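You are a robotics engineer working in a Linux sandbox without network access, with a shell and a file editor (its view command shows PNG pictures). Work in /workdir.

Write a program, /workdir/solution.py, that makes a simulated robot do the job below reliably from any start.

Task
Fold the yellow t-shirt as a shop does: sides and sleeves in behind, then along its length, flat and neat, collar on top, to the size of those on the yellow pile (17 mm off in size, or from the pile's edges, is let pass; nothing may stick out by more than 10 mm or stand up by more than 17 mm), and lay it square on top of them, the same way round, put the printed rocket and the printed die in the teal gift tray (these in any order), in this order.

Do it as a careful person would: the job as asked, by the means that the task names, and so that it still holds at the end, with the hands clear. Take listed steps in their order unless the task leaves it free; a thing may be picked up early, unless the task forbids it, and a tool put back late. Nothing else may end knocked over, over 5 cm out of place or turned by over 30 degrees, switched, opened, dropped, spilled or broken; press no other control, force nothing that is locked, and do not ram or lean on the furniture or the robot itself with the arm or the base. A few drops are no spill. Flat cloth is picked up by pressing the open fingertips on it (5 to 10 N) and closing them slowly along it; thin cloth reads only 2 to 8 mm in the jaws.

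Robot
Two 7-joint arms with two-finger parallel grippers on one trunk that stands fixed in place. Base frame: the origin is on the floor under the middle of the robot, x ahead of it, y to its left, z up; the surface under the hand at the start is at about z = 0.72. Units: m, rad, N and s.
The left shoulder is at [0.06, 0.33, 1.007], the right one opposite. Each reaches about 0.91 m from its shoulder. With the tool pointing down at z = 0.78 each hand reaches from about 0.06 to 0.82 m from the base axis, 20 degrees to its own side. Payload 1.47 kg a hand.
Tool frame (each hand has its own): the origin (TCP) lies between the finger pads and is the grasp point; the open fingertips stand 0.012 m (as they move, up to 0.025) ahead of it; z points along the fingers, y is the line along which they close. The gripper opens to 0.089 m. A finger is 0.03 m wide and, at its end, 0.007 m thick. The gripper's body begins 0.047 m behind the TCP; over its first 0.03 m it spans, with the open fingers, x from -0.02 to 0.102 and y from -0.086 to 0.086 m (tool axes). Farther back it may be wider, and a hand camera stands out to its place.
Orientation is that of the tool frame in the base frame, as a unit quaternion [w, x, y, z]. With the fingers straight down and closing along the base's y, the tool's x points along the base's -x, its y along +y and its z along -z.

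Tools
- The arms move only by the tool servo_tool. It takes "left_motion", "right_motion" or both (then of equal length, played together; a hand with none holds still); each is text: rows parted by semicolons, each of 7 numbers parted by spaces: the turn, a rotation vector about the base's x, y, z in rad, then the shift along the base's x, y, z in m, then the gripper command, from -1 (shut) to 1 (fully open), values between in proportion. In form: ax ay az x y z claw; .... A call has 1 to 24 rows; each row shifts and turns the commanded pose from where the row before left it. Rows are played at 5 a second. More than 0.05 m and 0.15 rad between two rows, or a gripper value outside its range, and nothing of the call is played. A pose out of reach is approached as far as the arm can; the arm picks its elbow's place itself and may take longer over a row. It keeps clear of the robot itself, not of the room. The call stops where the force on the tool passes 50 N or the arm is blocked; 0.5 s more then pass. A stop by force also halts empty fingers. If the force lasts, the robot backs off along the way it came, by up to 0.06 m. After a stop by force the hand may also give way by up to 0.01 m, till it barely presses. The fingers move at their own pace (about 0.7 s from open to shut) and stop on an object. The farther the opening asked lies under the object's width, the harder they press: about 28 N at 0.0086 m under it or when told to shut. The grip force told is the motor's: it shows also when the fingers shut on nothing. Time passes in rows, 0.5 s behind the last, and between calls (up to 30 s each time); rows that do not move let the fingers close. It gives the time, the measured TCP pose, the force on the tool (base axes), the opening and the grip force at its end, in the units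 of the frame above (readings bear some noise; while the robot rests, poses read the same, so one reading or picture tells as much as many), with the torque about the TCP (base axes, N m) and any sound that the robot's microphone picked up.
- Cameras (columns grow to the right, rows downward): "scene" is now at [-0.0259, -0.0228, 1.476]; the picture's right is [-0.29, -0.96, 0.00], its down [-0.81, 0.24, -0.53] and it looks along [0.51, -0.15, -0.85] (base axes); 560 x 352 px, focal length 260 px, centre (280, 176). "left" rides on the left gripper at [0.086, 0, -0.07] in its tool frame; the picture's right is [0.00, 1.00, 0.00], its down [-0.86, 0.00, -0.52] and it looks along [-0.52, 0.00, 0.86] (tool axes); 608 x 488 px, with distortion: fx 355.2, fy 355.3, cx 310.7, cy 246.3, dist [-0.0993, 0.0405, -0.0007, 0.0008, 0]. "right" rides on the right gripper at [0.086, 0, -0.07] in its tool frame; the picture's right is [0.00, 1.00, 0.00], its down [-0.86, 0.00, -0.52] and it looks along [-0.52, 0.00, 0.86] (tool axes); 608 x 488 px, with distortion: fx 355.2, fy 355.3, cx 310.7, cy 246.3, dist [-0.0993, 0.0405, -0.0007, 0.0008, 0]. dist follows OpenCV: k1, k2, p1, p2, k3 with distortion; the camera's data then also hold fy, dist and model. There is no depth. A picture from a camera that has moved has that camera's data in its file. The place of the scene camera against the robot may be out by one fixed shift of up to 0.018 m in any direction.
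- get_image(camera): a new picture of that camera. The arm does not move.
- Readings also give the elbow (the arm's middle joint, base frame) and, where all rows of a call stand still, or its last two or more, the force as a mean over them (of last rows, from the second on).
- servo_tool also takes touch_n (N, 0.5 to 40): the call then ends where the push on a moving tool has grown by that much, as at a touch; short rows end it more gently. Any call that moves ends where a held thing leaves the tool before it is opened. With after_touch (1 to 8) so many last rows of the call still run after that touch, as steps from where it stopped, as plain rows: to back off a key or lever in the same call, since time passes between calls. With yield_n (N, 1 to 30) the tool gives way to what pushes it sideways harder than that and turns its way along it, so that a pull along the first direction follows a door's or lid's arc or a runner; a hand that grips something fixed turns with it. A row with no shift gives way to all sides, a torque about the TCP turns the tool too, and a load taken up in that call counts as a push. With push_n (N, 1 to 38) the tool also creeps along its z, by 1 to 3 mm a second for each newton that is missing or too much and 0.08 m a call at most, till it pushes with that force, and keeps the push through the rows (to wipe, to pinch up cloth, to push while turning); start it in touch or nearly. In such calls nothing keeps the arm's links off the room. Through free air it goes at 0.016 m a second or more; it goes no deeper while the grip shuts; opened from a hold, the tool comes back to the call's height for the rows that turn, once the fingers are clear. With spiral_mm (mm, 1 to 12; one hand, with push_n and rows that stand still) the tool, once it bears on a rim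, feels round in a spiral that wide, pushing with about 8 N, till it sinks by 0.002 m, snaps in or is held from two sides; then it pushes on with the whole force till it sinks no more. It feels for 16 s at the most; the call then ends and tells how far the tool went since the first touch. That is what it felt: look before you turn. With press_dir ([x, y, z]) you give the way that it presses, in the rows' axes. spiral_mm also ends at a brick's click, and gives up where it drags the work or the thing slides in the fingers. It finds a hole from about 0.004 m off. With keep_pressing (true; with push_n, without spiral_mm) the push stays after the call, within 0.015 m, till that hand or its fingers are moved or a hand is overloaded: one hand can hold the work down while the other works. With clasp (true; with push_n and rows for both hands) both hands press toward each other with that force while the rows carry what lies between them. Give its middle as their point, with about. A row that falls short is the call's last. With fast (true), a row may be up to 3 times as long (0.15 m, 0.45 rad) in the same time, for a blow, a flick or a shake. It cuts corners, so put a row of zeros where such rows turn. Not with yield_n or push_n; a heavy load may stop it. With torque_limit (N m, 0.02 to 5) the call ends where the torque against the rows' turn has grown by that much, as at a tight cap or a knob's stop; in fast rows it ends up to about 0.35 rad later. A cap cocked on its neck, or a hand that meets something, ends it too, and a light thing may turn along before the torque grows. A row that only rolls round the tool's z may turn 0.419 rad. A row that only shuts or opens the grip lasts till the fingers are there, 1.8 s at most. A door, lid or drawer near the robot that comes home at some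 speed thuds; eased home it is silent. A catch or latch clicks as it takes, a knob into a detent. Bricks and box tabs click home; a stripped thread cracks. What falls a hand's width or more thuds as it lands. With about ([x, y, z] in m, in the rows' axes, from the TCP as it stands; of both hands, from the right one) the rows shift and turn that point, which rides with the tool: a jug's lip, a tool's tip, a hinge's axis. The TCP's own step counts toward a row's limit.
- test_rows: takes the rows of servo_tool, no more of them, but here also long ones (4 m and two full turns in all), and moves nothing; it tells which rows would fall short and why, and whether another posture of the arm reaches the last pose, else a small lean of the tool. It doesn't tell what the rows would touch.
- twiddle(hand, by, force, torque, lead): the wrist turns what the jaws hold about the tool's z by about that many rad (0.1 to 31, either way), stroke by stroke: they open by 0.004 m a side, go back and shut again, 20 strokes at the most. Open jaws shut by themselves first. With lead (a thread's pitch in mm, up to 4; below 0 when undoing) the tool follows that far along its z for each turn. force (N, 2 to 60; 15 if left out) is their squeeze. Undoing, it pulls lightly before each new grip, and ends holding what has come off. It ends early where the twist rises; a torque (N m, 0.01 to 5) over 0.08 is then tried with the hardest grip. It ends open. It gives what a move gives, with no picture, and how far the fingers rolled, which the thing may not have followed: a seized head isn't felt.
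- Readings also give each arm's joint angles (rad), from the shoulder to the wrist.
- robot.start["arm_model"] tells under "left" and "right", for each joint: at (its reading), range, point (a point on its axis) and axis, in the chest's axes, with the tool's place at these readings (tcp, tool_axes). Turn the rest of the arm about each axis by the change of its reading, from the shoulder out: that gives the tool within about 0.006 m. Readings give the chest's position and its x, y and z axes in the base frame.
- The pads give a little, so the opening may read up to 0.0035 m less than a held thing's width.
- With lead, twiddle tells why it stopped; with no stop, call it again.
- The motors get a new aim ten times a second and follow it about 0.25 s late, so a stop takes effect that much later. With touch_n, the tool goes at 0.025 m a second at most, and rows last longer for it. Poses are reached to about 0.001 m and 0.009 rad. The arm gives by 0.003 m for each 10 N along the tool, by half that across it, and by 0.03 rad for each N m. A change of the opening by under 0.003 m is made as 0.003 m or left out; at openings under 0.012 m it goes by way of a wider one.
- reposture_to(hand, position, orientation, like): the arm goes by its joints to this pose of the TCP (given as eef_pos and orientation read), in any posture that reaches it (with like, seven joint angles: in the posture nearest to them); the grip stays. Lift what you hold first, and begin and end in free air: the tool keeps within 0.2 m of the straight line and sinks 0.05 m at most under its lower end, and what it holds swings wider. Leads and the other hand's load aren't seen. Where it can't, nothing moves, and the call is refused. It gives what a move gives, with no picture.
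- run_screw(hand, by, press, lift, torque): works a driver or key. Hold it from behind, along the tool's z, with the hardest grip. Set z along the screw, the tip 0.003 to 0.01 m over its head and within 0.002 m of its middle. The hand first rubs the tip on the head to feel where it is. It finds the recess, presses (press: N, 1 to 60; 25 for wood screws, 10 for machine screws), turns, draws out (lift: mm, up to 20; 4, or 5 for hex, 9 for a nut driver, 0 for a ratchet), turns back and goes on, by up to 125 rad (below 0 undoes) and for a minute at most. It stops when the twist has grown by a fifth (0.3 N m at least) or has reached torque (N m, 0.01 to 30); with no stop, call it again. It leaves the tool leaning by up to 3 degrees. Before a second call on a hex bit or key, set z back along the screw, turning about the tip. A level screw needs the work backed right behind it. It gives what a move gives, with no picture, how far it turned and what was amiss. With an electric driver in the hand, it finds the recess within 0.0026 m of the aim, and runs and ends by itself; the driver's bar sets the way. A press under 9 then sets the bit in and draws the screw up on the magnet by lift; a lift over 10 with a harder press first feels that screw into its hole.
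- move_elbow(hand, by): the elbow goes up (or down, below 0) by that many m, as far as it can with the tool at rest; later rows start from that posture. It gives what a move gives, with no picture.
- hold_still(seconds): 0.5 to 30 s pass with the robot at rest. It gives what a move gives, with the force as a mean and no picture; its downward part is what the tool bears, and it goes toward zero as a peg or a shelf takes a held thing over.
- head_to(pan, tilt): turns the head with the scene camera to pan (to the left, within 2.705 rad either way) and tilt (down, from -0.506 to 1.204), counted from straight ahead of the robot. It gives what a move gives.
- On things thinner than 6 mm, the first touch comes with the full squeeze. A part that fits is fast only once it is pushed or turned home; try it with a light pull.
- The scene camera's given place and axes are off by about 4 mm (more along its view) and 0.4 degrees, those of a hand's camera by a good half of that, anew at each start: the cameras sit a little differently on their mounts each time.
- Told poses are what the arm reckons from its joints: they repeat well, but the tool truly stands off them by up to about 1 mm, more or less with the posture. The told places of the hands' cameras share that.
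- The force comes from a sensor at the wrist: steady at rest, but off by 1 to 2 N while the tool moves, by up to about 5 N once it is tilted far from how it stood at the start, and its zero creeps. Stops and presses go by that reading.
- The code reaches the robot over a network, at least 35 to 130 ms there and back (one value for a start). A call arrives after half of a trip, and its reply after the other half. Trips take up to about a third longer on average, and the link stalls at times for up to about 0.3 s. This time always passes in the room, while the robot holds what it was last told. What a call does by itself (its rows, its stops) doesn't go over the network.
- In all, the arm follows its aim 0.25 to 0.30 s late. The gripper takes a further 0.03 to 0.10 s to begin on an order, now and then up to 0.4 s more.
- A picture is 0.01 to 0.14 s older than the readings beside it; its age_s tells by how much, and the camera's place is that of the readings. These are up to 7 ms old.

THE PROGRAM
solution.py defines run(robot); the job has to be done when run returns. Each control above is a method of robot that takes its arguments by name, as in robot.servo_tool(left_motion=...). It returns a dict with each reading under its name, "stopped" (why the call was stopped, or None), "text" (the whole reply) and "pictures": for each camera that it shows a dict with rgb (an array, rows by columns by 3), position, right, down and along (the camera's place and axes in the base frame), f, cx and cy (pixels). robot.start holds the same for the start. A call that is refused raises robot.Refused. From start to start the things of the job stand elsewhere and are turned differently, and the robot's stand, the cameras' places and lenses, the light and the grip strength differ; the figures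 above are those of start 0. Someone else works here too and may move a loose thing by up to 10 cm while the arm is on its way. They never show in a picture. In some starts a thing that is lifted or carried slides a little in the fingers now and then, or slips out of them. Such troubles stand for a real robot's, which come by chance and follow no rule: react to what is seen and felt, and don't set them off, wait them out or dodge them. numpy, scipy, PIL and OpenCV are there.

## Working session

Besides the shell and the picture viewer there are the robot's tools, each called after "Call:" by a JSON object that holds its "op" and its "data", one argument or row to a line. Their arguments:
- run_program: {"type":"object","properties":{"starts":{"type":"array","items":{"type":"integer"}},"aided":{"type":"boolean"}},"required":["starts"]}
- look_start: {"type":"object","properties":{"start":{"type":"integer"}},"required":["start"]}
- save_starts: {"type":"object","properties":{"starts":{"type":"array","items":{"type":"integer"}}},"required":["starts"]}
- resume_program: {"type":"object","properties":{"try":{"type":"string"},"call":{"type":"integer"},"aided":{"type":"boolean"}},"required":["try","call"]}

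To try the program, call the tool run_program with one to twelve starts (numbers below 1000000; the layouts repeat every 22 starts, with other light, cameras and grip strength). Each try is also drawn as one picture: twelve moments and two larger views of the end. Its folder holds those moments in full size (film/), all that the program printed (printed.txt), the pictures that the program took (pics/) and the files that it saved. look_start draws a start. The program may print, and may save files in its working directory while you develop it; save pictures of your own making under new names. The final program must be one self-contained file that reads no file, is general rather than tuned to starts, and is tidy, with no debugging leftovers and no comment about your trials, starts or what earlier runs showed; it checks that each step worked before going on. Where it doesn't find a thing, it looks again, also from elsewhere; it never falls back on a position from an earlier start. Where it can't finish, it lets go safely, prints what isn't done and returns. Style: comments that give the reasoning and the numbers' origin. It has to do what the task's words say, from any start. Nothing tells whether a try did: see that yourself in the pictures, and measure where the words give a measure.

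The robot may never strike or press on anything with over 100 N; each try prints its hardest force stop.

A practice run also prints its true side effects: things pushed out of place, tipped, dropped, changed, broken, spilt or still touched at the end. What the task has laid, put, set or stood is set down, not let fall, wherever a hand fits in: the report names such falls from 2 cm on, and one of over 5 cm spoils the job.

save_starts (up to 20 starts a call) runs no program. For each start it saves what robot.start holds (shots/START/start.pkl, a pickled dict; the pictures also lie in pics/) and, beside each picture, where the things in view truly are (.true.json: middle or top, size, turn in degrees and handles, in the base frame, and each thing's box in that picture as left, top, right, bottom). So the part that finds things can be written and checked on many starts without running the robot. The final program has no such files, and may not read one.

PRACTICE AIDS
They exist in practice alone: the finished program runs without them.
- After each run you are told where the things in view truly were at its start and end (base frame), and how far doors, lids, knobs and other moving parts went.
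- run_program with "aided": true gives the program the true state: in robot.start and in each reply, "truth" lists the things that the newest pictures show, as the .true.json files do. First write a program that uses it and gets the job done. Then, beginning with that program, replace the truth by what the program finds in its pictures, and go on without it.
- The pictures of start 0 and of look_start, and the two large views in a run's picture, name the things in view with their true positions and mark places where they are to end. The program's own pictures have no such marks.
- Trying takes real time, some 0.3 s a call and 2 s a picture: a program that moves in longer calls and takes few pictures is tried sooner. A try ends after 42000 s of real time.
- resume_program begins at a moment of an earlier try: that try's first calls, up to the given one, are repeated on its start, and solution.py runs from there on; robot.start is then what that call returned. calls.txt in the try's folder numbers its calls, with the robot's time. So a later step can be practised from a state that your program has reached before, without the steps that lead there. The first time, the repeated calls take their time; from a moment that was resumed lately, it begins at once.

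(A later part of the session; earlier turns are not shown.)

```bash
cd /workdir; sed -n 290,690p src/c_steps.py
```

```text
    while strain(OUTER, points[OUTER] + draw) > 0.01 and (points[INNER] + draw)[0] > 0.30:
        draw -= 0.005 * shirt.axis
    # The wrist leans to its own side, out from under the other forearm.
    lean = vec(0, -np.clip((-0.04 - points[INNER][1]) * 4, 0, 0.6))
    carry(rig, {INNER: [shifted(rig.aim[INNER], draw, height=0.02, lean=lean)]}, step=0.025)

    # The far end follows only part of the way, so it is looked for anew.
    rig.travel({OUTER: camera_pose(OUTER, points[OUTER] + draw - vec(0.02, 0), 0.34, 0, 0.5)})
    outline = yellow_outline(rig.picture(OUTER), shirt.centre + draw, 0.004)
    patch = shirt.outline[np.linalg.norm(shirt.outline - points[OUTER], axis=1) < 0.11]
    shift, gap = shift_onto(patch, outline, draw)
    if gap > 0.012:
        put_down(rig)
        raise Missed('the shirt does not lie flat where it is to be pinched')
    far = grip(OUTER, points[OUTER] + shift)
    hover(rig, far)
    pinch(rig, far)


def turn_over(rig):
    """Lays the shirt on its face with the first side folded onto its back. Gives the layout, the
    middle of that fold and its way outward."""
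    layout = Layout(rig)
    shirt = layout.shirt
    # Half the folded width from the middle line, and 10 to 15 mm more, which the fold's curl takes up.
    lines = {INNER: shirt.middle + 0.098, OUTER: shirt.middle + 0.105}
    line = (lines[INNER] + lines[OUTER]) / 2
    near, far = span(shirt.outline, shirt.axis, line)
    points = {INNER: shirt.axis * (near + 0.02) + shirt.inward * lines[INNER],
              OUTER: shirt.axis * (far - 0.02) + shirt.inward * lines[OUTER]}
    across = line - shirt.outline @ shirt.inward
    hang = across.max()
    # On the folded side the hands need 0.07 to draw off.
    shape = np.stack([shirt.outline @ shirt.axis - (near + far) / 2, np.where(across > 0, across, -0.07)], 1)
    middle, along = plan_place(shape, layout.obstacles(), layout.edge, not shirt.collar_far)
    away, angle = left_of(along), azimuth(along)

    take_fold_line(rig, shirt, points)
    pair = Pair(rig)
    end = middle - 0.018 * away      # the fold comes to lie that far behind the fingertips
    top = end + away * (hang + 0.036)
    carry(rig, pair.paths((pair.middle, 0.05, pair.angle, NO_LEAN, 0),
                          (pair.middle + 0.25 * (top - pair.middle) + (0, -0.03), hang, -0.6, vec(0.25, -0.1), 0),
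                          (top, hang - 0.014, angle, 0.7 * away, 0)))
    # Coming down at 45 degrees lays the cloth out behind the hands, neither dragged nor heaped.
    carry(rig, pair.paths((end + 0.03 * away, 0.03, angle, NO_LEAN, 0), (end + 0.015 * away, 0.02, angle, NO_LEAN, 0),
                          (end, 0.013, angle, NO_LEAN, 0)))
    let_go(rig, {hand: -away for hand in HANDS})
    return layout, middle, along


def fit_side(outline, along, first, last, side):
    """The near (0) or far (1) side of the cloth between two places along it: a point and its way."""
    away = left_of(along)
    s = np.linspace(first, last, 12)
    t = [span(outline, away, -at)[side] for at in s]
    slope, start = np.polyfit(s, t, 1)
    return along * s.mean() + away * (start + slope * s.mean()), unit(azimuth(along) + np.arctan(slope))


def arc(q, end, height, rise, lean):
    """Half a turn of a flap: from q up by `rise` and over to `end`."""
    path = []
    for angle in np.linspace(0, PI, 9)[1:]:
        part = (1 - np.cos(angle)) / 2
        path.append(shifted(q, (end - q[:2]) * part, up=(height - q[2]) * part + rise * abs(np.sin(angle)) ** 0.8,
                            lean=q[4:6] + (lean - q[4:6]) * part))
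    return path


def fold_second_side(rig, middle, along, collar_inner):
    """Turns the far side and its sleeve over the back, by the hem's corner and the sleeve's tip."""
    outline = see_cloth(rig, middle + left_of(along) * 0.15, 0.007, 0.5, azimuth(left_of(along)))[1]
    s = outline @ along
    fold, along = fit_side(outline, along, s.min() + 0.06, s.max() - 0.06, 0)
    away = left_of(along)
    to_hem = along if collar_inner else -along
    hem = span(outline, to_hem, (fold + away * 0.21) @ left_of(to_hem), 0.01)[1]
    corner = to_hem * (hem - 0.017) + away * span(outline, away, to_hem * (hem - 0.017) @ left_of(away))[1]
    tip = outline[np.argmax(outline @ away)] + 0.006 * to_hem
    # By the shirt's size, the hem's corner should be 0.25 from the fold and the sleeve's tip 0.34.
    if not (0.22 < (corner - fold) @ away < 0.28 and 0.30 < (tip - fold) @ away < 0.38):
        raise Trouble('the turned shirt does not lie flat')
    hem_hand, sleeve_hand = (OUTER, INNER) if collar_inner else (INNER, OUTER)
    # The cameras face each other: that way the last joints stay in the middle of their range.
    camera = {INNER: azimuth(along), OUTER: azimuth(-along)}
    # Short pinches, as a long one would stay turned back.
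    grips = (edge_grip(hem_hand, corner, -away, 0.022, camera[hem_hand]),
             edge_grip(sleeve_hand, tip - 0.002 * away, -away, 0.024, camera[sleeve_hand]))
    hover(rig, *grips)
    pinch(rig, *grips)
    paths = {}
    # Each corner goes to its mirror image in the fold, less some slack for the curl. The hem is made the
    # narrower end, as it will lie hidden under the collar. The sleeve comes to lie on the other one, and
    # is eased toward the collar so that it doesn't pull its shoulder in.
    for hand, slack, height, aside in ((hem_hand, -0.001, 0.016, 0.001), (sleeve_hand, 0.012, 0.022, 0.009)):
        q = rig.aim[hand]
        flap = (q[:2] - fold) @ away - WIDTH - 0.003
        paths[hand] = arc(q, q[:2] - away * (2 * flap - slack) - to_hem * aside, height, 0.55 * flap - 0.012, away * 0.3)
    carry(rig, paths)
    let_go(rig, {hand: -away for hand in HANDS})
    return fold + away * WIDTH / 2, along


# How far the collar's tips go past the hem, which hides it. Where the hem is laid on top, the shirt is
# turned over later; that shifts the hem 22 mm toward the collar, of which the towing gives back 10.
COLLAR_PAST_HEM = {'collar on top': 0.04, 'hem on top': 0.043}


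def fold_in_length(rig, middle, along, collar_inner):
    """Turns the inner end over onto the outer one; gives the middle of the result and its way outward."""
    outline = see_cloth(rig, middle + vec(0.01, 0), 0.008, 0.42, azimuth(left_of(along)))[1]
    s = outline @ along
    (near, near_way), (far, far_way) = (fit_side(outline, along, s.min() + 0.05, s.max() - 0.05, side) for side in (0, 1))
    along = unit(azimuth(near_way + far_way))
    away = left_of(along)
    if abs((far - near) @ away - WIDTH) > 0.035:
        raise Trouble('the sides are not folded in to the width of the pile')
    # At the shoulders the turned-in flaps end 0.03 short of the collar's tips, so the pinch goes deeper.
    depth = 0.057 if collar_inner else 0.031
    pair = take_corners(rig, outline, along, depth, {INNER: azimuth(away), OUTER: azimuth(-away)}, 4, 0.24, wanted=3.3)
    pair.half += 0.003      # a slack end would sag into a crease
    start = pair.middle
    stub = start @ along - (outline @ along).min()
    skew = wrap(pair.angle - azimuth(-away))

    def station(base, ahead, height, over, lean=0.0, splay=0.1, near=0.0):
        """`over` goes from -1 to 1 as the end turns over, which mirrors the line of the hands."""
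        return (base + along * ahead - away * near, height, azimuth(-away) - skew * over,
                along * lean - away * 3 * near, splay)

    # Drawing the shirt inward first brings its outer end within the inner hand's reach. The raised
    # half then hangs slack. Its upper sleeve droops and swings toward the far side; from hands that
    # pass nearer to the robot, it still lands inside.
    near = 0.035 if collar_inner else 0.0
    carry(rig, pair.paths(station(start, -0.01, 0.07, -1), station(start, -0.06, 0.135, -1),
                          station(start, -0.14, 0.17, -1, splay=0.15, near=0.2 * near)), step=0.035)
    goal, top = (start + along * 0.17, 0.2) if collar_inner else (start + along * 0.162, 0.192)
    carry(rig, pair.paths(station(goal, -0.25, top, 0, near=near), station(goal, -0.18, top - 0.024, 0.3, near=near),
                          station(goal, -0.11, 0.1, 1, near=0.4 * near)), step=0.04)

    # Each hand's camera now sees the outer end and its own side of it.
    seen = {hand: yellow_outline(rig.picture(hand), goal - along * 0.04, 0.008) for hand in HANDS}
    end = max((outline @ along).max() for outline in seen.values())
    sides = span(seen[OUTER], away, 0.05 - end)[0], span(seen[INNER], away, 0.05 - end)[1]
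    past = COLLAR_PAST_HEM['collar on top'] if collar_inner else -COLLAR_PAST_HEM['hem on top']
    goal = along * (end + past - stub) + away * np.mean(sides)
    carry(rig, pair.paths(station(goal, -0.03, 0.05, 1, -0.15), station(goal, 0, 0.026, 1, -0.3)), step=0.03)
    let_go(rig, {hand: along for hand in HANDS}, min(stub + 0.006, 0.052))
    return goal - along * 0.1, along


# ----------------------------------------------------------------------------------- the pile

def see_pile(rig, near, collar=None, height=PILE_TOP - 0.008):
    """The pile from straight above, where its sides add nothing to its outline."""
    for _ in range(3):
        shot, outline = see_cloth(rig, near, height, 0.38, azimuth(near - SHOULDER[OUTER]), 0.45)
        middle = box_of(outline, unit(0))[0]
        if norm(middle - near) < 0.03:
            break
        near = middle
    mark = print_of(shot, outline, height)
    if mark is None:
        raise Trouble('no print is seen on top of the pile')
    # The neck leaves the collar's end bare, so the print lies toward the fold.
    return Pile(*box_of(outline, middle - mark if collar is None else collar), mark)


def see_folded(rig, middle, way):
    """The folded shirt on the table: its outline, and its box, whose axis lies nearest to `way`."""
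    outline = see_cloth(rig, middle + vec(0.01, 0), 0.009, 0.36, azimuth(middle - SHOULDER[OUTER]), 0.4)[1]
    box = box_of(outline, way)
    if max(abs(box[2] - PILE_LENGTH), abs(box[3] - PILE_WIDTH)) > 0.045:
        raise Trouble('the shirt is not folded to the size of those on the pile')
    return outline, box


def gap_to_box(points, middle, axis, length, width):
    """How far the nearest of the points is outside the rectangle; below 0 inside."""
    gaps = abs((points - middle) @ np.stack([axis, left_of(axis)], 1)) - (length / 2, width / 2)
    return float((np.linalg.norm(np.maximum(gaps, 0), axis=1) + np.minimum(gaps.max(1), 0)).min())


def misfit(hand, q):
    """By how much the pose is too far for the arm, and by how much too near."""
    distance = wrist_distance(hand, q)
    return max(0.0, distance - WRIST_FARTHEST), max(0.0, WRIST_NEAREST + 0.015 - distance)


SPLAY = 0.15                # hands a folded shirt's width apart lean out, or the one would meet the other's camera


def laying(pile, length, stub=0.075, skew=0.0):
    """The hands' way over the pile, for a shirt held `stub` from its open end.

    The fold hangs down behind the pile's edge, which sweeps it back as the hands go on: set straight
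    down, it would tuck under. The last stretch is low and draws the shirt straight.
    """
    facing = np.sign(pile.collar[0])
    angle = azimuth(left_of(pile.collar) * -facing) - skew * facing
    hang, edge = length - stub + 0.005, -PILE_LENGTH / 2
    end = length / 2 - stub + (0.006 if facing > 0 else 0.001)      # a shirt that is turned over loses more to slack
    return [(pile.middle + pile.collar * ahead, PILE_TOP + height, angle, -pile.collar * lean, SPLAY)
            for ahead, height, lean in ((edge - 0.02, hang + 0.03, 0.15), (edge - 0.02, hang - 0.017, 0.15),
                                        (edge + 0.035, hang - 0.027, 0.15), (edge + 0.09, hang - 0.075, 0.15),
                                        (end - 0.04, 0.05, 0.2), (end, 0.02, 0.3))]


def stations_for(pile, length, edge):
    """Places for the pile where both hands can lay the shirt on it, each with its cost, the best first."""
    facing = np.sign(pile.collar[0])
    found = []
    for angle in np.radians(np.arange(-10, 26, 7)):
        for x in np.arange(max(0.41, edge + 0.135), 0.55, 0.02):
            for y in np.arange(-0.48, -0.27, 0.015):
                place = Pile(vec(x, y), unit(angle) * facing)
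                cost = 0.04 * abs(wrap(azimuth(place.collar) - azimuth(pile.collar))) + 0.03 * norm(place.middle - pile.middle)
                way = laying(place, length)
                for (middle, height, line, lean, splay), weight in ((way[0], 0.4), (way[-1], 1.0)):
                    for hand, sign in ((INNER, -1), (OUTER, 1)):
                        q = pose(middle + sign * 0.075 * unit(line), height, 0, lean - sign * splay * unit(line))
                        cost += weight * sum(misfit(hand, q))
                found.append((cost, place))
    return sorted(found, key=lambda pair: pair[0])


def towing(hitch, heading, goal, slip, pull):
    """Places and headings of the fold's middle that turn the folded shirt like a trailer.

    A 0.18 by 0.22 plate that is pulled sideways at one end turns about a point 0.17 from that end
    (its centre of percussion). The pull is `slip` off its heading; a straight one smooths it at the end.
    """
    step = (heading - goal) / 8
    path = []
    for _ in range(8):
        hitch = hitch + unit(heading - step / 2 - slip) * 0.17 * step / np.sin(slip)
        heading -= step
        path.append((hitch, heading))
    return path + [(hitch + unit(goal) * pull, goal)]


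def plan_swing(box, pile, obstacles, edge):
    """How to tow the folded shirt so that its open end faces the robot, and where the pile then goes."""
    middle, to_fold, length, width = box
    stations = stations_for(pile, length, edge)
    behind = length / 2 - 0.02
    plans = []
    for slip in np.radians((60, 68, 76, 84)):
        for goal in np.radians((0, 12, 24)):
            for pull in np.arange(0.03, 0.17, 0.02):
                path = towing(middle + to_fold * behind, azimuth(to_fold), goal, slip, pull)
                boxes = [(hitch - unit(heading) * behind, unit(heading), length, width) for hitch, heading in path]
                crowding = sum(max(0.0, ROOM[name] - 0.015 - min(gap_to_box(outline[::3], *box) for box in boxes))
                               for name, outline in obstacles.items())
                end, ahead = boxes[-1][:2]
                cost = 20 * crowding + 0.02 * (slip + goal + pull) + strain(OUTER, path[-1][0])
                for hand, side in ((INNER, 1), (OUTER, -1)):
                    corner = end - ahead * (length / 2 - 0.05) + left_of(ahead) * 0.075 * side
                    cost += 2 * sum(misfit(hand, pose(corner, 0.01, 0, ahead * 0.1)))
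                # The fingers need 0.03 more before the open end.
                taken = rectangle(end - ahead * 0.015, ahead, length + 0.03, width)
                for extra, station in stations:
                    if gap_to_box(taken, station.middle, station.collar, pile.length, pile.width) > 0.035:
                        plans.append((cost + extra, path, station))
                        break
    if not plans:
        raise Trouble('there is no room for the pile beside the folded shirt')
    return min(plans, key=lambda plan: plan[0])[1:]


def swing_round(rig, outline, box, path):
    """Tows the folded shirt by the middle of its fold; gives where it then lies, and the way of its fold."""
    middle, to_fold, length, _ = box
    lane = middle @ left_of(to_fold)
    edge = to_fold * span(outline, to_fold, lane)[1] + left_of(to_fold) * lane
    grip = edge_grip(OUTER, edge, -to_fold, 0.03, azimuth(to_fold) - PI / 2, layers=4, tilt=0.25)
    hover(rig, grip)
    pinch(rig, grip, wanted=3.5)
    q = rig.aim[OUTER]
    carry(rig, {OUTER: [pose(hitch, 0.016, q[3] + heading - azimuth(to_fold), -0.15 * unit(heading))
                        for hitch, heading in path]}, step=0.02)
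    hitch, heading = path[-1]
    let_go(rig, {OUTER: unit(heading)})
    return hitch - unit(heading) * (length / 2 - 0.02), unit(heading)


CLEAR = 0.014               # between the pile and the fingers as they come down
EASY_PUSH = 0.02            # the cost of a push that is short and well within reach


class Push:
    """Pushing the pile at its foot with both open fingers, on one of its four sides (0: behind the
    fold, counted to the left). It goes `distance` and turns by `turn` on the way."""

    def __init__(self, pile, side, distance, turn):
        self.pile, self.side, self.distance, self.turn = pile, side, distance, turn
        self.heading = azimuth(pile.collar) + side * PI / 2
        self.half = (pile.width if side % 2 else pile.length) / 2 + 0.005       # the outline is of its rounded top
        self.inward = unit(self.heading)[1] > 0.5
        # The camera is on the side away from the shoulder, which rises when the hand leans for reach.
        # Pushing inward, it only may stand out behind if the hand leans far over the pile anyway.
        self.camera_behind = False
        start = self.pose(0, CLEAR)
        self.camera_behind = bool(start[4:6] @ unit(self.heading) < -0.2 if self.inward else
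                                  unit(self.heading + turn / 2) @ (start[:2] - SHOULDER[OUTER]) < 0)

    def pile_at(self, part):
        return Pile(self.pile.middle + unit(self.heading + self.turn * part / 2) * self.distance * part,
                    unit(azimuth(self.pile.collar) + self.turn * part), self.pile.length, self.pile.width)

    def pose(self, part, back=0.0):
        way, midway = unit(self.heading + self.turn * part), self.heading + self.turn / 2
        xy = self.pile_at(part).middle - way * (self.half + 0.014 + back)      # half a finger's width behind
        # Leading with their tips, the fingers push the lowest shirt, which is 21 mm thick, and the hand
        # stays over the shirt on top. From outside they lean less, as furniture stands by the table.
        q = pose(xy, 0.004 - (TIP_NARROW - TIP_WIDE), 0, way * (0.08 if self.inward else 0.15), OPEN)
        if self.inward and self.camera_behind:
            q[4:6] = way * min(0.08, 4 * self.distance * part - 0.45)
        q = within_reach(OUTER, q, way)
        lean = q[4:6] @ way
        q[3] = yaw_for(OUTER, xy, midway + PI * self.camera_behind) + self.turn * (part - 0.5)
        return shifted(q, way * (lean * (TIP_NARROW - TIP_WIDE) + min(0.0, lean) * (0.03 if back > 0 else 0.012)),
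                       up=0.015 * abs(np.sin(lean)) + (TIP_NARROW - TIP_WIDE) * (1 - np.cos(lean)))

    def cost(self, obstacles):
        total = EASY_PUSH + 0.05 * self.distance + 0.2 * max(0.0, abs(self.turn) - 0.05 - 4 * self.distance)
        for q in (self.pose(0, CLEAR), self.pose(1)):
            # Fingers that trail their tips push the upper shirt first.
            total += 0.3 * max(0.0, 0.05 - q[4:6] @ unit(self.heading)) + 0.1 * max(0.0, norm(q[4:6]) - 0.15)
            total += 20 * max(0.0, misfit(OUTER, q)[0] - 0.008)
            total += 20 * max(0.0, 0.008 - gap_to_box(obstacles, q[:2], unit(self.heading), 0.03, 0.11))
        gap = min(gap_to_box(obstacles, pile.middle, pile.collar, pile.length, pile.width)
                  for pile in map(self.pile_at, (0.25, 0.5, 0.75, 1)))
        return total + 20 * max(0.0, 0.02 - gap)


def next_push(pile, goal, obstacles, bounds, tolerance):
    """The first of up to three pushes, sideways, lengthwise and on sideways, that take the pile to the
    goal, or None. An error of `tolerance` weighs as much as one easy push; a hard one has to mend more."""
    turn = wrap(azimuth(goal.collar) - azimuth(pile.collar))
    plans = []
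    for early in np.linspace(0, 1, 11):     # the part of the sideways way that is gone first
        lengths = vec(1, 1, 1)
        for _ in range(6):                  # each push takes the share of the turn that its length is of the whole
            shares = (abs(lengths) + 1e-6) / (abs(lengths) + 1e-6).sum()
            angles = azimuth(pile.collar) + turn * (np.cumsum(shares) - shares / 2) + (PI / 2, 0, PI / 2)
            lengths = np.linalg.solve([np.cos(angles), np.sin(angles), (1 - early, 0, -early)],
                                      [*(goal.middle - pile.middle), 0])
        legs = [(side + 2 * (length < 0), abs(length), turn * share)
                for side, length, share in zip((1, 0, 1), lengths, shares)]
        costs, at = [], pile
        for leg in legs:
            push = Push(at, *leg)
            at = push.pile_at(1)
            costs.append(push.cost(obstacles) + 20 * np.maximum(bounds - at.middle, 0).sum())
        for made in itertools.product((False, True), repeat=3):
            left = np.where(made, 0, lengths)
            error = np.hypot(left[0] + left[2], left[1])
            plans.append((np.dot(made, costs) + EASY_PUSH * (error / tolerance) ** 2,
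                          next(itertools.compress(legs, made), None)))
    leg = min(plans, key=lambda plan: plan[0])[1]
    return leg and Push(pile, *leg)


def make_push(rig, push, slack):
    """Comes down behind the pile, farther back if the fingers land on it, and pushes."""
    for back in (CLEAR, 2 * CLEAR, 3 * CLEAR):
        start = push.pose(0, back)
        rig.travel({OUTER: start})
        rig.move({OUTER: shifted(start, up=0.06)})
        if not rig.move({OUTER: start}, step=0.03, touch_n=6):
            break
    else:
        raise Trouble('the hand finds no room behind the pile')
    rig.move({OUTER: [push.pose(0, 0.006)] + [push.pose(i / 4, -slack) for i in range(5)] + [push.pose(1, 0.015)]},
             step=0.02)


def slide_pile(rig, pile, goal, obstacles, bounds, tolerance, height=PILE_TOP - 0.008):
    """Pushes the pile to the goal, looking after each push; gives where it then stands."""
    slack = np.zeros(4)     # for each side, by how much the last push there fell short
    for _ in range(9):
        push = next_push(pile, goal, obstacles, bounds, tolerance)
        if push is None:
            break
        way = unit(push.heading + push.turn)
        try:
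            make_push(rig, push, slack[push.side])
            expected = push.pile_at(1)
        except OutOfReach:      # the look that follows puts the arm in a better posture
            expected = push.pile_at(np.clip((rig.aim[OUTER] - push.pose(0))[:2] @ way / push.distance, 0, 1))
        rig.rise(OUTER, to=0.15)
        pile = see_pile(rig, expected.middle, expected.collar, height)
        slack[push.side] += np.clip((expected.middle - pile.middle) @ way, -0.012, 0.012)
    return pile


def lay_on_pile(rig, box, pile):
    """Lays the folded shirt on the pile, fold first. Going toward the pile's collar brings its collar on top."""
    outline, (middle, ahead, length, _) = see_folded(rig, *box[:2])
```

Call:
{"op": "run_program", "data": {
  "starts": [222,223,224,226,229,230,236,240,220,225,227,228],
  "aided": true
}}

```text
start 222: the program ran to its end; ended at 441 s after 244 calls; force stops 0; side effects: none; picture: runs/021_start222/film.png
truly, at the start (base frame, m): yellow t-shirt middle [0.59, 0.104, 0.722], its own corners (two of the hem, then the upper outer ends) [[0.821, -0.063, 0.722], [0.822, 0.27, 0.722], [0.476, 0.356, 0.723], [0.475, -0.148, 0.723]], the middle of its top edge [0.387, 0.104, 0.722], 100% lying open; printed rocket middle [0.675, -0.381, 0.751], turned -133.0 degrees; teal gift tray top [0.494, -0.249, 0.724], turned 72.0 degrees; printed die middle [0.7, -0.17, 0.734], turned 22.0 degrees; teal gift tray middle [0.494, -0.249, 0.735], turned 72.0 degrees
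truly, at the end (base frame, m): yellow t-shirt middle [0.722, 0.486, 0.773], its own corners (two of the hem, then the upper outer ends) [[0.667, 0.426, 0.77], [0.635, 0.472, 0.772], [0.702, 0.458, 0.766], [0.687, 0.5, 0.778]], the middle of its top edge [0.623, 0.444, 0.763], 29% lying open; printed rocket middle [0.457, -0.242, 0.755], turned -152.0 degrees; teal gift tray top [0.494, -0.249, 0.724], turned 72.0 degrees; printed die middle [0.53, -0.265, 0.738], turned -18.0 degrees; teal gift tray middle [0.494, -0.249, 0.735], turned 72.0 degrees; folded yellow t-shirt middle [0.703, 0.475, 0.751], turned 119.0 degrees; folded yellow t-shirt middle [0.701, 0.48, 0.73], turned 118.0 degrees

start 223: the program ran to its end; ended at 417 s after 229 calls; force stops 0; side effects: none; picture: runs/021_start223/film.png
truly, at the start (base frame, m): yellow t-shirt middle [0.54, 0.139, 0.722], its own corners (two of the hem, then the upper outer ends) [[0.77, -0.03, 0.722], [0.773, 0.303, 0.722], [0.428, 0.392, 0.723], [0.422, -0.112, 0.723]], the middle of its top edge [0.337, 0.141, 0.722], 100% lying open; printed rocket middle [0.793, -0.246, 0.751], turned 92.0 degrees; teal gift tray top [0.579, -0.3, 0.724], turned -163.0 degrees; printed die middle [0.727, -0.092, 0.734], turned -22.0 degrees; teal gift tray middle [0.579, -0.3, 0.735], turned -163.0 degrees
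truly, at the end (base frame, m): yellow t-shirt middle [0.736, 0.576, 0.772], its own corners (two of the hem, then the upper outer ends) [[0.648, 0.555, 0.772], [0.65, 0.603, 0.77], [0.694, 0.539, 0.77], [0.704, 0.63, 0.777]], the middle of its top edge [0.623, 0.579, 0.763], 29% lying open; printed rocket middle [0.596, -0.329, 0.755], turned 20.0 degrees; teal gift tray top [0.579, -0.3, 0.724], turned -163.0 degrees; printed die middle [0.572, -0.263, 0.738], turned -73.0 degrees; teal gift tray middle [0.579, -0.3, 0.735], turned -163.0 degrees; folded yellow t-shirt middle [0.721, 0.577, 0.751], turned 87.0 degrees; folded yellow t-shirt middle [0.719, 0.583, 0.73], turned 86.0 degrees

start 224: the program ran to its end; ended at 404 s after 226 calls; force stops 0; side effects: none; picture: runs/021_start224/film.png
truly, at the start (base frame, m): yellow t-shirt middle [0.607, 0.274, 0.722], its own corners (two of the hem, then the upper outer ends) [[0.848, 0.121, 0.722], [0.828, 0.454, 0.722], [0.477, 0.518, 0.723], [0.508, 0.015, 0.723]], the middle of its top edge [0.404, 0.261, 0.722], 100% lying open; printed rocket middle [0.648, -0.04, 0.751], turned 0.0 degrees; teal gift tray top [0.53, -0.119, 0.724], turned 11.0 degrees; printed die middle [0.669, 0.046, 0.734], turned -153.0 degrees; teal gift tray middle [0.53, -0.119, 0.735], turned 11.0 degrees
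truly, at the end (base frame, m): yellow t-shirt middle [0.619, 0.705, 0.772], its own corners (two of the hem, then the upper outer ends) [[0.534, 0.665, 0.77], [0.524, 0.719, 0.771], [0.581, 0.676, 0.769], [0.599, 0.751, 0.775]], the middle of its top edge [0.509, 0.683, 0.771], 28% lying open; printed rocket middle [0.536, -0.149, 0.755], turned 71.0 degrees; teal gift tray top [0.53, -0.119, 0.724], turned 11.0 degrees; printed die middle [0.522, -0.083, 0.738], turned -79.0 degrees; teal gift tray middle [0.53, -0.119, 0.735], turned 11.0 degrees

start 226: the program ran to its end; ended at 418 s after 237 calls; force stops 0; side effects: none; picture: runs/021_start226/film.png
truly, at the start (base frame, m): yellow t-shirt middle [0.623, 0.179, 0.722], its own corners (two of the hem, then the upper outer ends) [[0.866, 0.031, 0.722], [0.841, 0.363, 0.722], [0.49, 0.422, 0.723], [0.528, -0.081, 0.723]], the middle of its top edge [0.421, 0.164, 0.722], 100% lying open; printed rocket middle [0.764, -0.256, 0.751], turned 96.0 degrees; teal gift tray top [0.617, -0.214, 0.724], turned 92.0 degrees; printed die middle [0.634, -0.071, 0.734], turned 148.0 degrees
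truly, at the end (base frame, m): yellow t-shirt middle [0.558, 0.627, 0.772], its own corners (two of the hem, then the upper outer ends) [[0.46, 0.598, 0.769], [0.46, 0.647, 0.774], [0.528, 0.61, 0.766], [0.538, 0.679, 0.775]], the middle of its top edge [0.448, 0.63, 0.768], 27% lying open; printed rocket middle [0.582, -0.213, 0.755], turned 99.0 degrees; teal gift tray top [0.617, -0.214, 0.724], turned 92.0 degrees; printed die middle [0.655, -0.216, 0.738], turned 92.0 degrees; teal gift tray middle [0.617, -0.214, 0.735], turned 92.0 degrees; folded yellow t-shirt middle [0.541, 0.628, 0.751], turned 90.0 degrees; folded yellow t-shirt middle [0.534, 0.63, 0.73], turned 88.0 degrees

start 229: the program ran to its end; ended at 385 s after 225 calls; force stops 0; side effects: none; picture: runs/021_start229/film.png
truly, at the start (base frame, m): yellow t-shirt middle [0.574, 0.241, 0.722], its own corners (two of the hem, then the upper outer ends) [[0.795, 0.062, 0.722], [0.815, 0.394, 0.722], [0.474, 0.5, 0.723], [0.445, -0.004, 0.723]], the middle of its top edge [0.371, 0.253, 0.722], 100% lying open; printed rocket middle [0.618, 0.003, 0.751], turned -72.0 degrees; teal gift tray top [0.504, -0.152, 0.724], turned 108.0 degrees; printed die middle [0.676, -0.121, 0.734], turned -53.0 degrees; teal gift tray middle [0.504, -0.152, 0.735], turned 108.0 degrees
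truly, at the end (base frame, m): yellow t-shirt middle [0.681, 0.68, 0.773], its own corners (two of the hem, then the upper outer ends) [[0.584, 0.663, 0.769], [0.609, 0.712, 0.772], [0.682, 0.768, 0.768], [0.662, 0.735, 0.781]], the middle of its top edge [0.565, 0.701, 0.764], 28% lying open; printed rocket middle [0.469, -0.166, 0.755], turned -83.0 degrees; teal gift tray top [0.504, -0.152, 0.724], turned 108.0 degrees; printed die middle [0.538, -0.139, 0.738], turned -72.0 degrees; teal gift tray middle [0.504, -0.152, 0.735], turned 108.0 degrees

start 230: the program ran to its end; ended at 385 s after 224 calls; force stops 0; side effects: none; picture: runs/021_start230/film.png
truly, at the start (base frame, m): yellow t-shirt middle [0.593, 0.288, 0.722], its own corners (two of the hem, then the upper outer ends) [[0.831, 0.13, 0.722], [0.818, 0.463, 0.722], [0.468, 0.535, 0.723], [0.488, 0.031, 0.723]], the middle of its top edge [0.39, 0.28, 0.722], 100% lying open; printed rocket middle [0.735, -0.144, 0.751], turned 174.0 degrees; teal gift tray top [0.571, -0.075, 0.724], turned 79.0 degrees; printed die middle [0.716, 0.028, 0.734], turned -107.0 degrees; teal gift tray middle [0.571, -0.075, 0.735], turned 79.0 degrees
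truly, at the end (base frame, m): yellow t-shirt middle [0.486, 0.725, 0.771], its own corners (two of the hem, then the upper outer ends) [[0.413, 0.663, 0.768], [0.397, 0.724, 0.771], [0.47, 0.669, 0.771], [0.438, 0.761, 0.775]], the middle of its top edge [0.375, 0.688, 0.763], 29% lying open; printed rocket middle [0.534, -0.065, 0.755], turned 133.0 degrees; teal gift tray top [0.571, -0.075, 0.724], turned 79.0 degrees; printed die middle [0.608, -0.083, 0.738], turned 168.0 degrees; teal gift tray middle [0.571, -0.075, 0.735], turned 79.0 degrees; folded yellow t-shirt middle [0.466, 0.714, 0.751], turned 112.0 degrees

start 236: the program ran to its end; ended at 368 s after 213 calls; force stops 0; side effects: none; picture: runs/021_start236/film.png
truly, at the start (base frame, m): yellow t-shirt middle [0.679, 0.131, 0.722], its own corners (two of the hem, then the upper outer ends) [[0.914, -0.031, 0.722], [0.907, 0.302, 0.722], [0.559, 0.381, 0.723], [0.569, -0.124, 0.723]], the middle of its top edge [0.476, 0.127, 0.722], 100% lying open; printed rocket middle [0.711, -0.183, 0.751], turned 158.0 degrees; teal gift tray top [0.588, -0.238, 0.724], turned 94.0 degrees; printed die middle [0.744, -0.108, 0.734], turned -54.0 degrees; teal gift tray middle [0.588, -0.238, 0.735], turned 94.0 degrees
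truly, at the end (base frame, m): yellow t-shirt middle [0.643, 0.559, 0.773], its own corners (two of the hem, then the upper outer ends) [[0.553, 0.569, 0.767], [0.567, 0.624, 0.774], [0.623, 0.578, 0.767], [0.62, 0.624, 0.776]], the middle of its top edge [0.54, 0.581, 0.763], 27% lying open; printed rocket middle [0.548, -0.239, 0.755], turned 162.0 degrees; teal gift tray top [0.588, -0.238, 0.724], turned 94.0 degrees; printed die middle [0.622, -0.234, 0.738], turned -86.0 degrees; teal gift tray middle [0.588, -0.238, 0.735], turned 94.0 degrees; folded yellow t-shirt middle [0.633, 0.561, 0.751], turned 70.0 degrees; folded yellow t-shirt middle [0.628, 0.564, 0.73], turned 68.0 degrees

start 240: the program ran to its end; ended at 400 s after 227 calls; force stops 0; side effects: none; picture: runs/021_start240/film.png
truly, at the start (base frame, m): yellow t-shirt middle [0.628, 0.146, 0.722], its own corners (two of the hem, then the upper outer ends) [[0.853, -0.028, 0.722], [0.865, 0.304, 0.722], [0.522, 0.402, 0.723], [0.504, -0.102, 0.723]], the middle of its top edge [0.425, 0.153, 0.722], 100% lying open; printed rocket middle [0.699, -0.322, 0.751], turned -139.0 degrees; teal gift tray top [0.502, -0.225, 0.724], turned 81.0 degrees; printed die middle [0.756, -0.187, 0.734], turned -45.0 degrees; teal gift tray middle [0.502, -0.225, 0.735], turned 81.0 degrees
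truly, at the end (base frame, m): yellow t-shirt middle [0.66, 0.593, 0.772], its own corners (two of the hem, then the upper outer ends) [[0.578, 0.548, 0.768], [0.568, 0.602, 0.77], [0.635, 0.542, 0.77], [0.621, 0.641, 0.775]], the middle of its top edge [0.547, 0.573, 0.763], 29% lying open; printed rocket middle [0.463, -0.223, 0.755], turned -147.0 degrees; teal gift tray top [0.502, -0.225, 0.724], turned 81.0 degrees; printed die middle [0.538, -0.23, 0.738], turned -99.0 degrees; teal gift tray middle [0.502, -0.225, 0.735], turned 81.0 degrees; folded yellow t-shirt middle [0.643, 0.589, 0.751], turned 101.0 degrees; folded yellow t-shirt middle [0.638, 0.584, 0.73], turned 100.0 degrees

start 220: the program ran to its end; ended at 428 s after 243 calls; force stops 0; side effects: none; picture: runs/021_start220/film.png
truly, at the start (base frame, m): yellow t-shirt middle [0.594, -0.193, 0.722], its own corners (two of the hem, then the upper outer ends) [[0.35, -0.046, 0.722], [0.377, -0.377, 0.722], [0.728, -0.436, 0.723], [0.689, 0.067, 0.723]], the middle of its top edge [0.796, -0.177, 0.722], 100% lying open; printed rocket middle [0.399, 0.188, 0.751], turned -85.0 degrees; teal gift tray top [0.536, 0.112, 0.724], turned -99.0 degrees; printed die middle [0.361, 0.057, 0.734], turned -140.0 degrees; teal gift tray middle [0.536, 0.112, 0.735], turned -99.0 degrees
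truly, at the end (base frame, m): yellow t-shirt middle [0.486, -0.614, 0.772], its own corners (two of the hem, then the upper outer ends) [[0.578, -0.583, 0.772], [0.574, -0.633, 0.77], [0.522, -0.55, 0.771], [0.516, -0.679, 0.775]], the middle of its top edge [0.601, -0.609, 0.763], 26% lying open; printed rocket middle [0.575, 0.103, 0.755], turned -64.0 degrees; teal gift tray top [0.536, 0.112, 0.724], turned -99.0 degrees; printed die middle [0.501, 0.118, 0.738], turned -99.0 degrees; teal gift tray middle [0.536, 0.112, 0.735], turned -99.0 degrees; folded yellow t-shirt middle [0.506, -0.615, 0.751], turned -88.0 degrees; folded yellow t-shirt middle [0.513, -0.616, 0.73], turned -90.0 degrees

start 225: the program ran to its end; ended at 101 s after 59 calls; force stops 0; side effects: none; picture: runs/021_start225/film.png
truly, at the start (base frame, m): yellow t-shirt middle [0.537, -0.181, 0.722], its own corners (two of the hem, then the upper outer ends) [[0.291, -0.037, 0.722], [0.322, -0.369, 0.722], [0.675, -0.422, 0.723], [0.627, 0.081, 0.723]], the middle of its top edge [0.739, -0.162, 0.722], 100% lying open; printed rocket middle [0.473, 0.209, 0.751], turned -41.0 degrees; teal gift tray top [0.662, 0.137, 0.724], turned -101.0 degrees; printed die middle [0.307, 0.114, 0.734], turned 125.0 degrees; teal gift tray middle [0.662, 0.137, 0.735], turned -101.0 degrees
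truly, at the end (base frame, m): yellow t-shirt middle [0.464, -0.194, 0.727], its own corners (two of the hem, then the upper outer ends) [[0.438, 0.035, 0.74], [0.476, 0.025, 0.731], [0.407, -0.309, 0.741], [0.53, -0.304, 0.726]], the middle of its top edge [0.466, -0.393, 0.722], 50% lying open; printed rocket middle [0.473, 0.209, 0.751], turned -41.0 degrees; teal gift tray top [0.662, 0.137, 0.724], turned -101.0 degrees; printed die middle [0.307, 0.114, 0.734], turned 125.0 degrees; teal gift tray middle [0.662, 0.137, 0.735], turned -101.0 degrees
  ( OutOfReach an arm cannot get where it is needed ['take_corners', 'hover'] )
Not done: folding the shirt, laying it on the pile, putting the rocket and the die in the tray (an arm cannot get where it is needed).

start 227: the program ran to its end; ended at 147 s after 75 calls; force stops 1, the hardest at 50 N; side effects: none; picture: runs/021_start227/film.png
truly, at the start (base frame, m): yellow t-shirt middle [0.626, -0.239, 0.722], its own corners (two of the hem, then the upper outer ends) [[0.401, -0.064, 0.722], [0.389, -0.397, 0.722], [0.731, -0.495, 0.723], [0.75, 0.009, 0.723]], the middle of its top edge [0.829, -0.247, 0.722], 100% lying open; printed rocket middle [0.43, 0.232, 0.751], turned -167.0 degrees; teal gift tray top [0.566, 0.166, 0.724], turned -90.0 degrees; printed die middle [0.397, 0.003, 0.734], turned 22.0 degrees; teal gift tray middle [0.566, 0.166, 0.735], turned -90.0 degrees
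truly, at the end (base frame, m): yellow t-shirt middle [0.41, -0.144, 0.731], its own corners (two of the hem, then the upper outer ends) [[0.38, -0.233, 0.731], [0.448, -0.216, 0.731], [0.374, -0.202, 0.735], [0.483, -0.172, 0.725]], the middle of its top edge [0.412, -0.272, 0.722], 30% lying open; printed rocket middle [0.43, 0.232, 0.751], turned -167.0 degrees; teal gift tray top [0.566, 0.166, 0.724], turned -90.0 degrees; printed die middle [0.397, 0.004, 0.734], turned 22.0 degrees; teal gift tray middle [0.566, 0.166, 0.735], turned -90.0 degrees
  ( Trouble stopped in row 2 (right hand): the force on the tool passed its limit at 50 N (the readings are from after the stop); the commanded pose is now the measured one ['swing_round', 'pinch'] )
Not done: laying it on the pile, putting the rocket and the die in the tray (stopped in row 2 (right hand): the force on the tool passed its limit at 50 N (the readings are from after the stop); the commanded pose is now the measured one).

start 228: the program ran to its end; ended at 400 s after 241 calls; force stops 0; side effects: none; picture: runs/021_start228/film.png
truly, at the start (base frame, m): yellow t-shirt middle [0.53, -0.197, 0.722], its own corners (two of the hem, then the upper outer ends) [[0.296, -0.034, 0.722], [0.302, -0.367, 0.722], [0.649, -0.447, 0.723], [0.64, 0.058, 0.723]], the middle of its top edge [0.733, -0.193, 0.722], 100% lying open; printed rocket middle [0.318, 0.176, 0.751], turned -70.0 degrees; teal gift tray top [0.574, 0.207, 0.724], turned -32.0 degrees; printed die middle [0.459, 0.081, 0.734], turned -177.0 degrees; teal gift tray middle [0.574, 0.207, 0.735], turned -32.0 degrees
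truly, at the end (base frame, m): yellow t-shirt middle [0.512, -0.615, 0.772], its own corners (two of the hem, then the upper outer ends) [[0.618, -0.64, 0.77], [0.593, -0.672, 0.772], [0.565, -0.577, 0.771], [0.507, -0.676, 0.775]], the middle of its top edge [0.607, -0.659, 0.779], 26% lying open; printed rocket middle [0.598, 0.235, 0.755], turned 18.0 degrees; teal gift tray top [0.574, 0.207, 0.724], turned -32.0 degrees; printed die middle [0.556, 0.173, 0.738], turned -121.0 degrees; teal gift tray middle [0.574, 0.207, 0.735], turned -32.0 degrees; folded yellow t-shirt middle [0.524, -0.621, 0.751], turned -115.0 degrees; folded yellow t-shirt middle [0.528, -0.621, 0.73], turned -116.0 degrees
  ( Missed the rocket does not stand where it was seen ['fill_tray', 'put_in_tray'] )
```

```bash
cd /workdir; cat src/a_rig.py src/b_vision.py src/c_steps.py > tmp/final.py; cat tmp/stg.py; cat tmp/fin.py; cat tmp/endm.py; ls runs/021_start222
```

```text
"""stg.py out run starts keys: top views (top pile shirt's frame) of the pictures whose names hold the keys; prints the truth"""
exec(open('/workdir/tmp/lies.py').read().split("if __name__")[0])
out,run,starts,keys=sys.argv[1:5]; px=int(sys.argv[5]) if len(sys.argv)>5 else 320; half=.16; rows=[]
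for s in starts.split(','):
    fs=sorted(glob.glob(f'/workdir/runs/{run}_start{s}/p*.json')); row=[]; last=None
    k0=next((i for i,f in enumerate(fs) if 'stage_a' in f),None)
    if k0 is None: continue
    for key in keys.split(','):
        f=next((f for f in fs[k0:] if key in f),None)
        if f is None: row.append(np.zeros((px,px,3),np.uint8)); continue
        shot,m=load(f); T=shot['truth'] or []; p=[t for t in T if t['name'].startswith('folded')]
        if p: last=max(p,key=lambda t:t['centre'][2])
        if last is None:
            for g in fs[:k0][::-1]:
                p=[t for t in load(g)[0]['truth'] if t['name'].startswith('folded')]
                if p: last=max(p,key=lambda t:t['centre'][2]); break
        p=last; c=np.array(p['centre'][:2])*m[:2]; way=unit(np.radians(p['yaw']+90))*m[:2]
        u=np.linspace(half,-half,px); g=c+u[:,None,None]*way+u[None,:,None]*left_of(way)
        im=cv2.remap(shot['rgb'][:,:,::-1].copy(),to_pixels(shot,g,.058),None,cv2.INTER_CUBIC); im=np.clip(im*(170/np.percentile(im,85)),0,255).astype(np.uint8)
        P=lambda a,b:(int((half-b)/2/half*px),int((half-a)/2/half*px))
        cv2.rectangle(im,P(.1145,.0945),P(-.1145,-.0945),(255,0,0),1)
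        t=[t for t in T if t['name']=='yellow t-shirt']; txt=''
        if t:
            t=t[0]; R=np.stack([way,left_of(way)],1); L=lambda q:(np.array(q)[...,:2]*m[:2]-c)@R*1e3
            C=L(t['corners']); a=np.sort(C[:,0]); b=np.sort(C[:,1]); n=L(t['neck']); txt='top %.0f'%(1e3*(t['top_z']-.762))
            print(s,'%-9s'%key,'along %4.0f..%3.0f across %4.0f..%3.0f (%3.0f) neck %3.0f %3.0f z%3.0f'%(a[:2].mean(),a[2:].mean(),b[:2].mean(),b[2:].mean(),b[2:].mean()-b[:2].mean(),*n,1e3*(t['neck'][2]-.762)),txt,'hem',L(t['own_corners'][:2]).round().ravel(),'sleeves',L(t['own_corners'][2:]).round().ravel())
        cv2.putText(im,f"{s} {key} {txt}",(3,15),0,.5,(0,0,255),1); row.append(im)
    rows.append(np.hstack(row))
cv2.imwrite(out,np.vstack(rows))
"""fin.py out run starts [cols]: last picture of the pile, top view in the top pile shirt's frame (truth) or the seen box (no truth)"""
exec(open('/workdir/tmp/lies.py').read().split("if __name__")[0])
out,run,starts=sys.argv[1:4]; cols=int(sys.argv[4]) if len(sys.argv)>4 else 4; px=460; half=.15; tiles=[]
for s in starts.split(','):
    fs=[f for f in sorted(glob.glob(f'/workdir/runs/{run}_start{s}/p*.json')) if 'see_pile' in f]
    if not fs: continue
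    for f in fs[::-1]:
        shot,m=load(f); T=shot['truth'] or []; p=[t for t in T if t['name'].startswith('folded')]
        if p or not T: break
    if p:
        p=max(p,key=lambda t:t['centre'][2]); c=np.array(p['centre'][:2])*m[:2]; way=unit(np.radians(p['yaw']+90))*m[:2]
    else:
        o=yellow_outline(shot,shot['position'][:2],.058); mk=print_of(shot,o,.058); c=box_of(o,unit(0))[0]; c,way=box_of(o,c-mk if mk is not None else unit(0))[:2]
    u=np.linspace(half,-half,px); g=c+u[:,None,None]*way+u[None,:,None]*left_of(way)
    im=cv2.remap(shot['rgb'][:,:,::-1].copy(),to_pixels(shot,g,.058),None,cv2.INTER_CUBIC); im=np.clip(im*(170/np.percentile(im,85)),0,255).astype(np.uint8)
    P=lambda a,b:(int((half-b)/2/half*px),int((half-a)/2/half*px))
    cv2.rectangle(im,P(.1145,.0945),P(-.1145,-.0945),(255,0,0),1)
    t=[t for t in T if t['name']=='yellow t-shirt']
    if t:
        for q,col in [(q,(0,0,255)) for q in t[0]['corners']]+[(q,(0,160,0)) for q in t[0]['own_corners'][:2]]+[(t[0]['neck'],(255,0,255))]:
            e=np.array(q[:2])*m[:2]-c; cv2.circle(im,P(e@way,e@left_of(way)),3,col,-1)
    cv2.putText(im,f"{s} top {t[0]['top_z'] if t else ''}",(3,15),0,.55,(0,0,255),1); tiles.append(im)
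while len(tiles)%cols: tiles.append(np.zeros((px,px,3),np.uint8))
cv2.imwrite(out,np.vstack([np.hstack(tiles[i:i+cols]) for i in range(0,len(tiles),cols)]))
"""endm.py run: truth of the shirt on the pile, in the top pile shirt's frame, at each picture from laying on"""
import sys,glob,json,numpy as np
run=sys.argv[1]
for d in sorted(glob.glob(f'/workdir/runs/{run}_start*'),key=lambda d:(int(d.split('start')[-1])%22 in (2,3,4,6,9,10,16,17,20))):
    s=int(d.split('start')[-1]); fs=sorted(glob.glob(d+'/p*.json'))
    k=[i for i,f in enumerate(fs) if 'press_flat' in f]
    if not k: continue
    tops=[];last=None
    for f in fs[k[0]:]:
        j=json.load(open(f)); T=j['truth']
        if not T or 'fill_tray' in f: continue
        t=[t for t in T if t['name']=='yellow t-shirt']; p=[t for t in T if t['name'].startswith('folded')]
        if not t: continue
        t=t[0]; tops.append('%2.0f'%(1e3*(t['top_z']-.762)))
        if p:
            p=max(p,key=lambda t:t['centre'][2]); a=np.radians(p['yaw']+90); way=np.array([np.cos(a),np.sin(a)]); R=np.stack([way,[-way[1]*j['mirror'],way[0]*j['mirror']]],1)
            C=(np.array(t['corners'])[:,:2]-p['centre'][:2])@R*1e3; n=(np.array(t['neck'][:2])-p['centre'][:2])@R*1e3
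            a_=np.sort(C[:,0]); b_=np.sort(C[:,1])
            e=C[np.argsort(C[:,0])[:2]]; 
            last='along %4.0f..%3.0f (%3.0f) across %4.0f..%3.0f (%3.0f) turn %4.1f neck %3.0f %3.0f'%(a_[:2].mean(),a_[2:].mean(),a_[2:].mean()-a_[:2].mean(),b_[:2].mean(),b_[2:].mean(),b_[2:].mean()-b_[:2].mean(),np.degrees(np.arctan((e[0,0]-e[1,0])/(e[0,1]-e[1,1]))),*n)
    print('%3d'%s,'FN'[s%22 in (2,3,4,6,9,10,16,17,20)],last,'top',' '.join(tops))
calls.txt
film
film.png
log.txt
p01_turn_over.json
p01_turn_over.png
p02_turn_over.json
p02_turn_over.png
p03_turn_over.json
p03_turn_over.png
p04_turn_over.json
p04_turn_over.png
p05_turn_over-take_fold_line.json
p05_turn_over-take_fold_line.png
p06_turn_over-take_fold_line.json
p06_turn_over-take_fold_line.png
p07_fold_second_side.json
p07_fold_second_side.png
p08_fold_in_length.json
p08_fold_in_length.png
p09_fold_in_length.json
p09_fold_in_length.png
p10_fold_in_length.json
p10_fold_in_length.png
p11_onto_pile-see_folded.json
p11_onto_pile-see_folded.png
p12_onto_pile-see_pile.json
p12_onto_pile-see_pile.png
p13_onto_pile-see_folded.json
p13_onto_pile-see_folded.png
p14_onto_pile-see_pile.json
p14_onto_pile-see_pile.png
p15_onto_pile-slide_pile-see_pile.json
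p15_onto_pile-slide_pile-see_pile.png
p16_onto_pile-slide_pile-see_pile.json
p16_onto_pile-slide_pile-see_pile.png
p17_onto_pile-lay_on_pile-see_folded.json
p17_onto_pile-lay_on_pile-see_folded.png
p18_onto_pile-lay_on_pile.json
p18_onto_pile-lay_on_pile.png
p19_onto_pile-lay_on_pile.json
p19_onto_pile-lay_on_pile.png
p20_onto_pile-tidy-stage_a-centre_on_pile-see_pile.json
p20_onto_pile-tidy-stage_a-centre_on_pile-see_pile.png
p21_onto_pile-tidy-stage_t.json
p21_onto_pile-tidy-stage_t.png
p22_onto_pile-tidy-stage_b-centre_on_pile-see_pile.json
p22_onto_pile-tidy-stage_b-centre_on_pile-see_pile.png
p23_onto_pile-tidy-stage_c.json
p23_onto_pile-tidy-stage_c.png
p24_onto_pile-see_pile.json
p24_onto_pile-see_pile.png
p25_onto_pile-slide_pile-see_pile.json
p25_onto_pile-slide_pile-see_pile.png
p26_onto_pile-slide_pile-see_pile.json
p26_onto_pile-slide_pile-see_pile.png
p27_onto_pile-slide_pile-see_pile.json
p27_onto_pile-slide_pile-see_pile.png
p28_onto_pile-slide_pile-see_pile.json
p28_onto_pile-slide_pile-see_pile.png
p29_fill_tray-find.json
p29_fill_tray-find.png
p30_fill_tray-find.json
p30_fill_tray-find.png
p31_fill_tray-find.json
p31_fill_tray-find.png
p32_fill_tray-put_in_tray.json
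p32_fill_tray-put_in_tray.png
p33_fill_tray-put_in_tray.json
p33_fill_tray-put_in_tray.png
p34_fill_tray-find.json
p34_fill_tray-find.png
p35_fill_tray-find.json
p35_fill_tray-find.png
p36_fill_tray-find.json
p36_fill_tray-find.png
p37_fill_tray-put_in_tray.json
p37_fill_tray-put_in_tray.png
p38_fill_tray-put_in_tray.json
p38_fill_tray-put_in_tray.png
p39_fill_tray-find.json
p39_fill_tray-find.png
p40_fill_tray-find.json
p40_fill_tray-find.png
p41_fill_tray-find.json
p41_fill_tray-find.png
pics
printed.txt
solution.py
```

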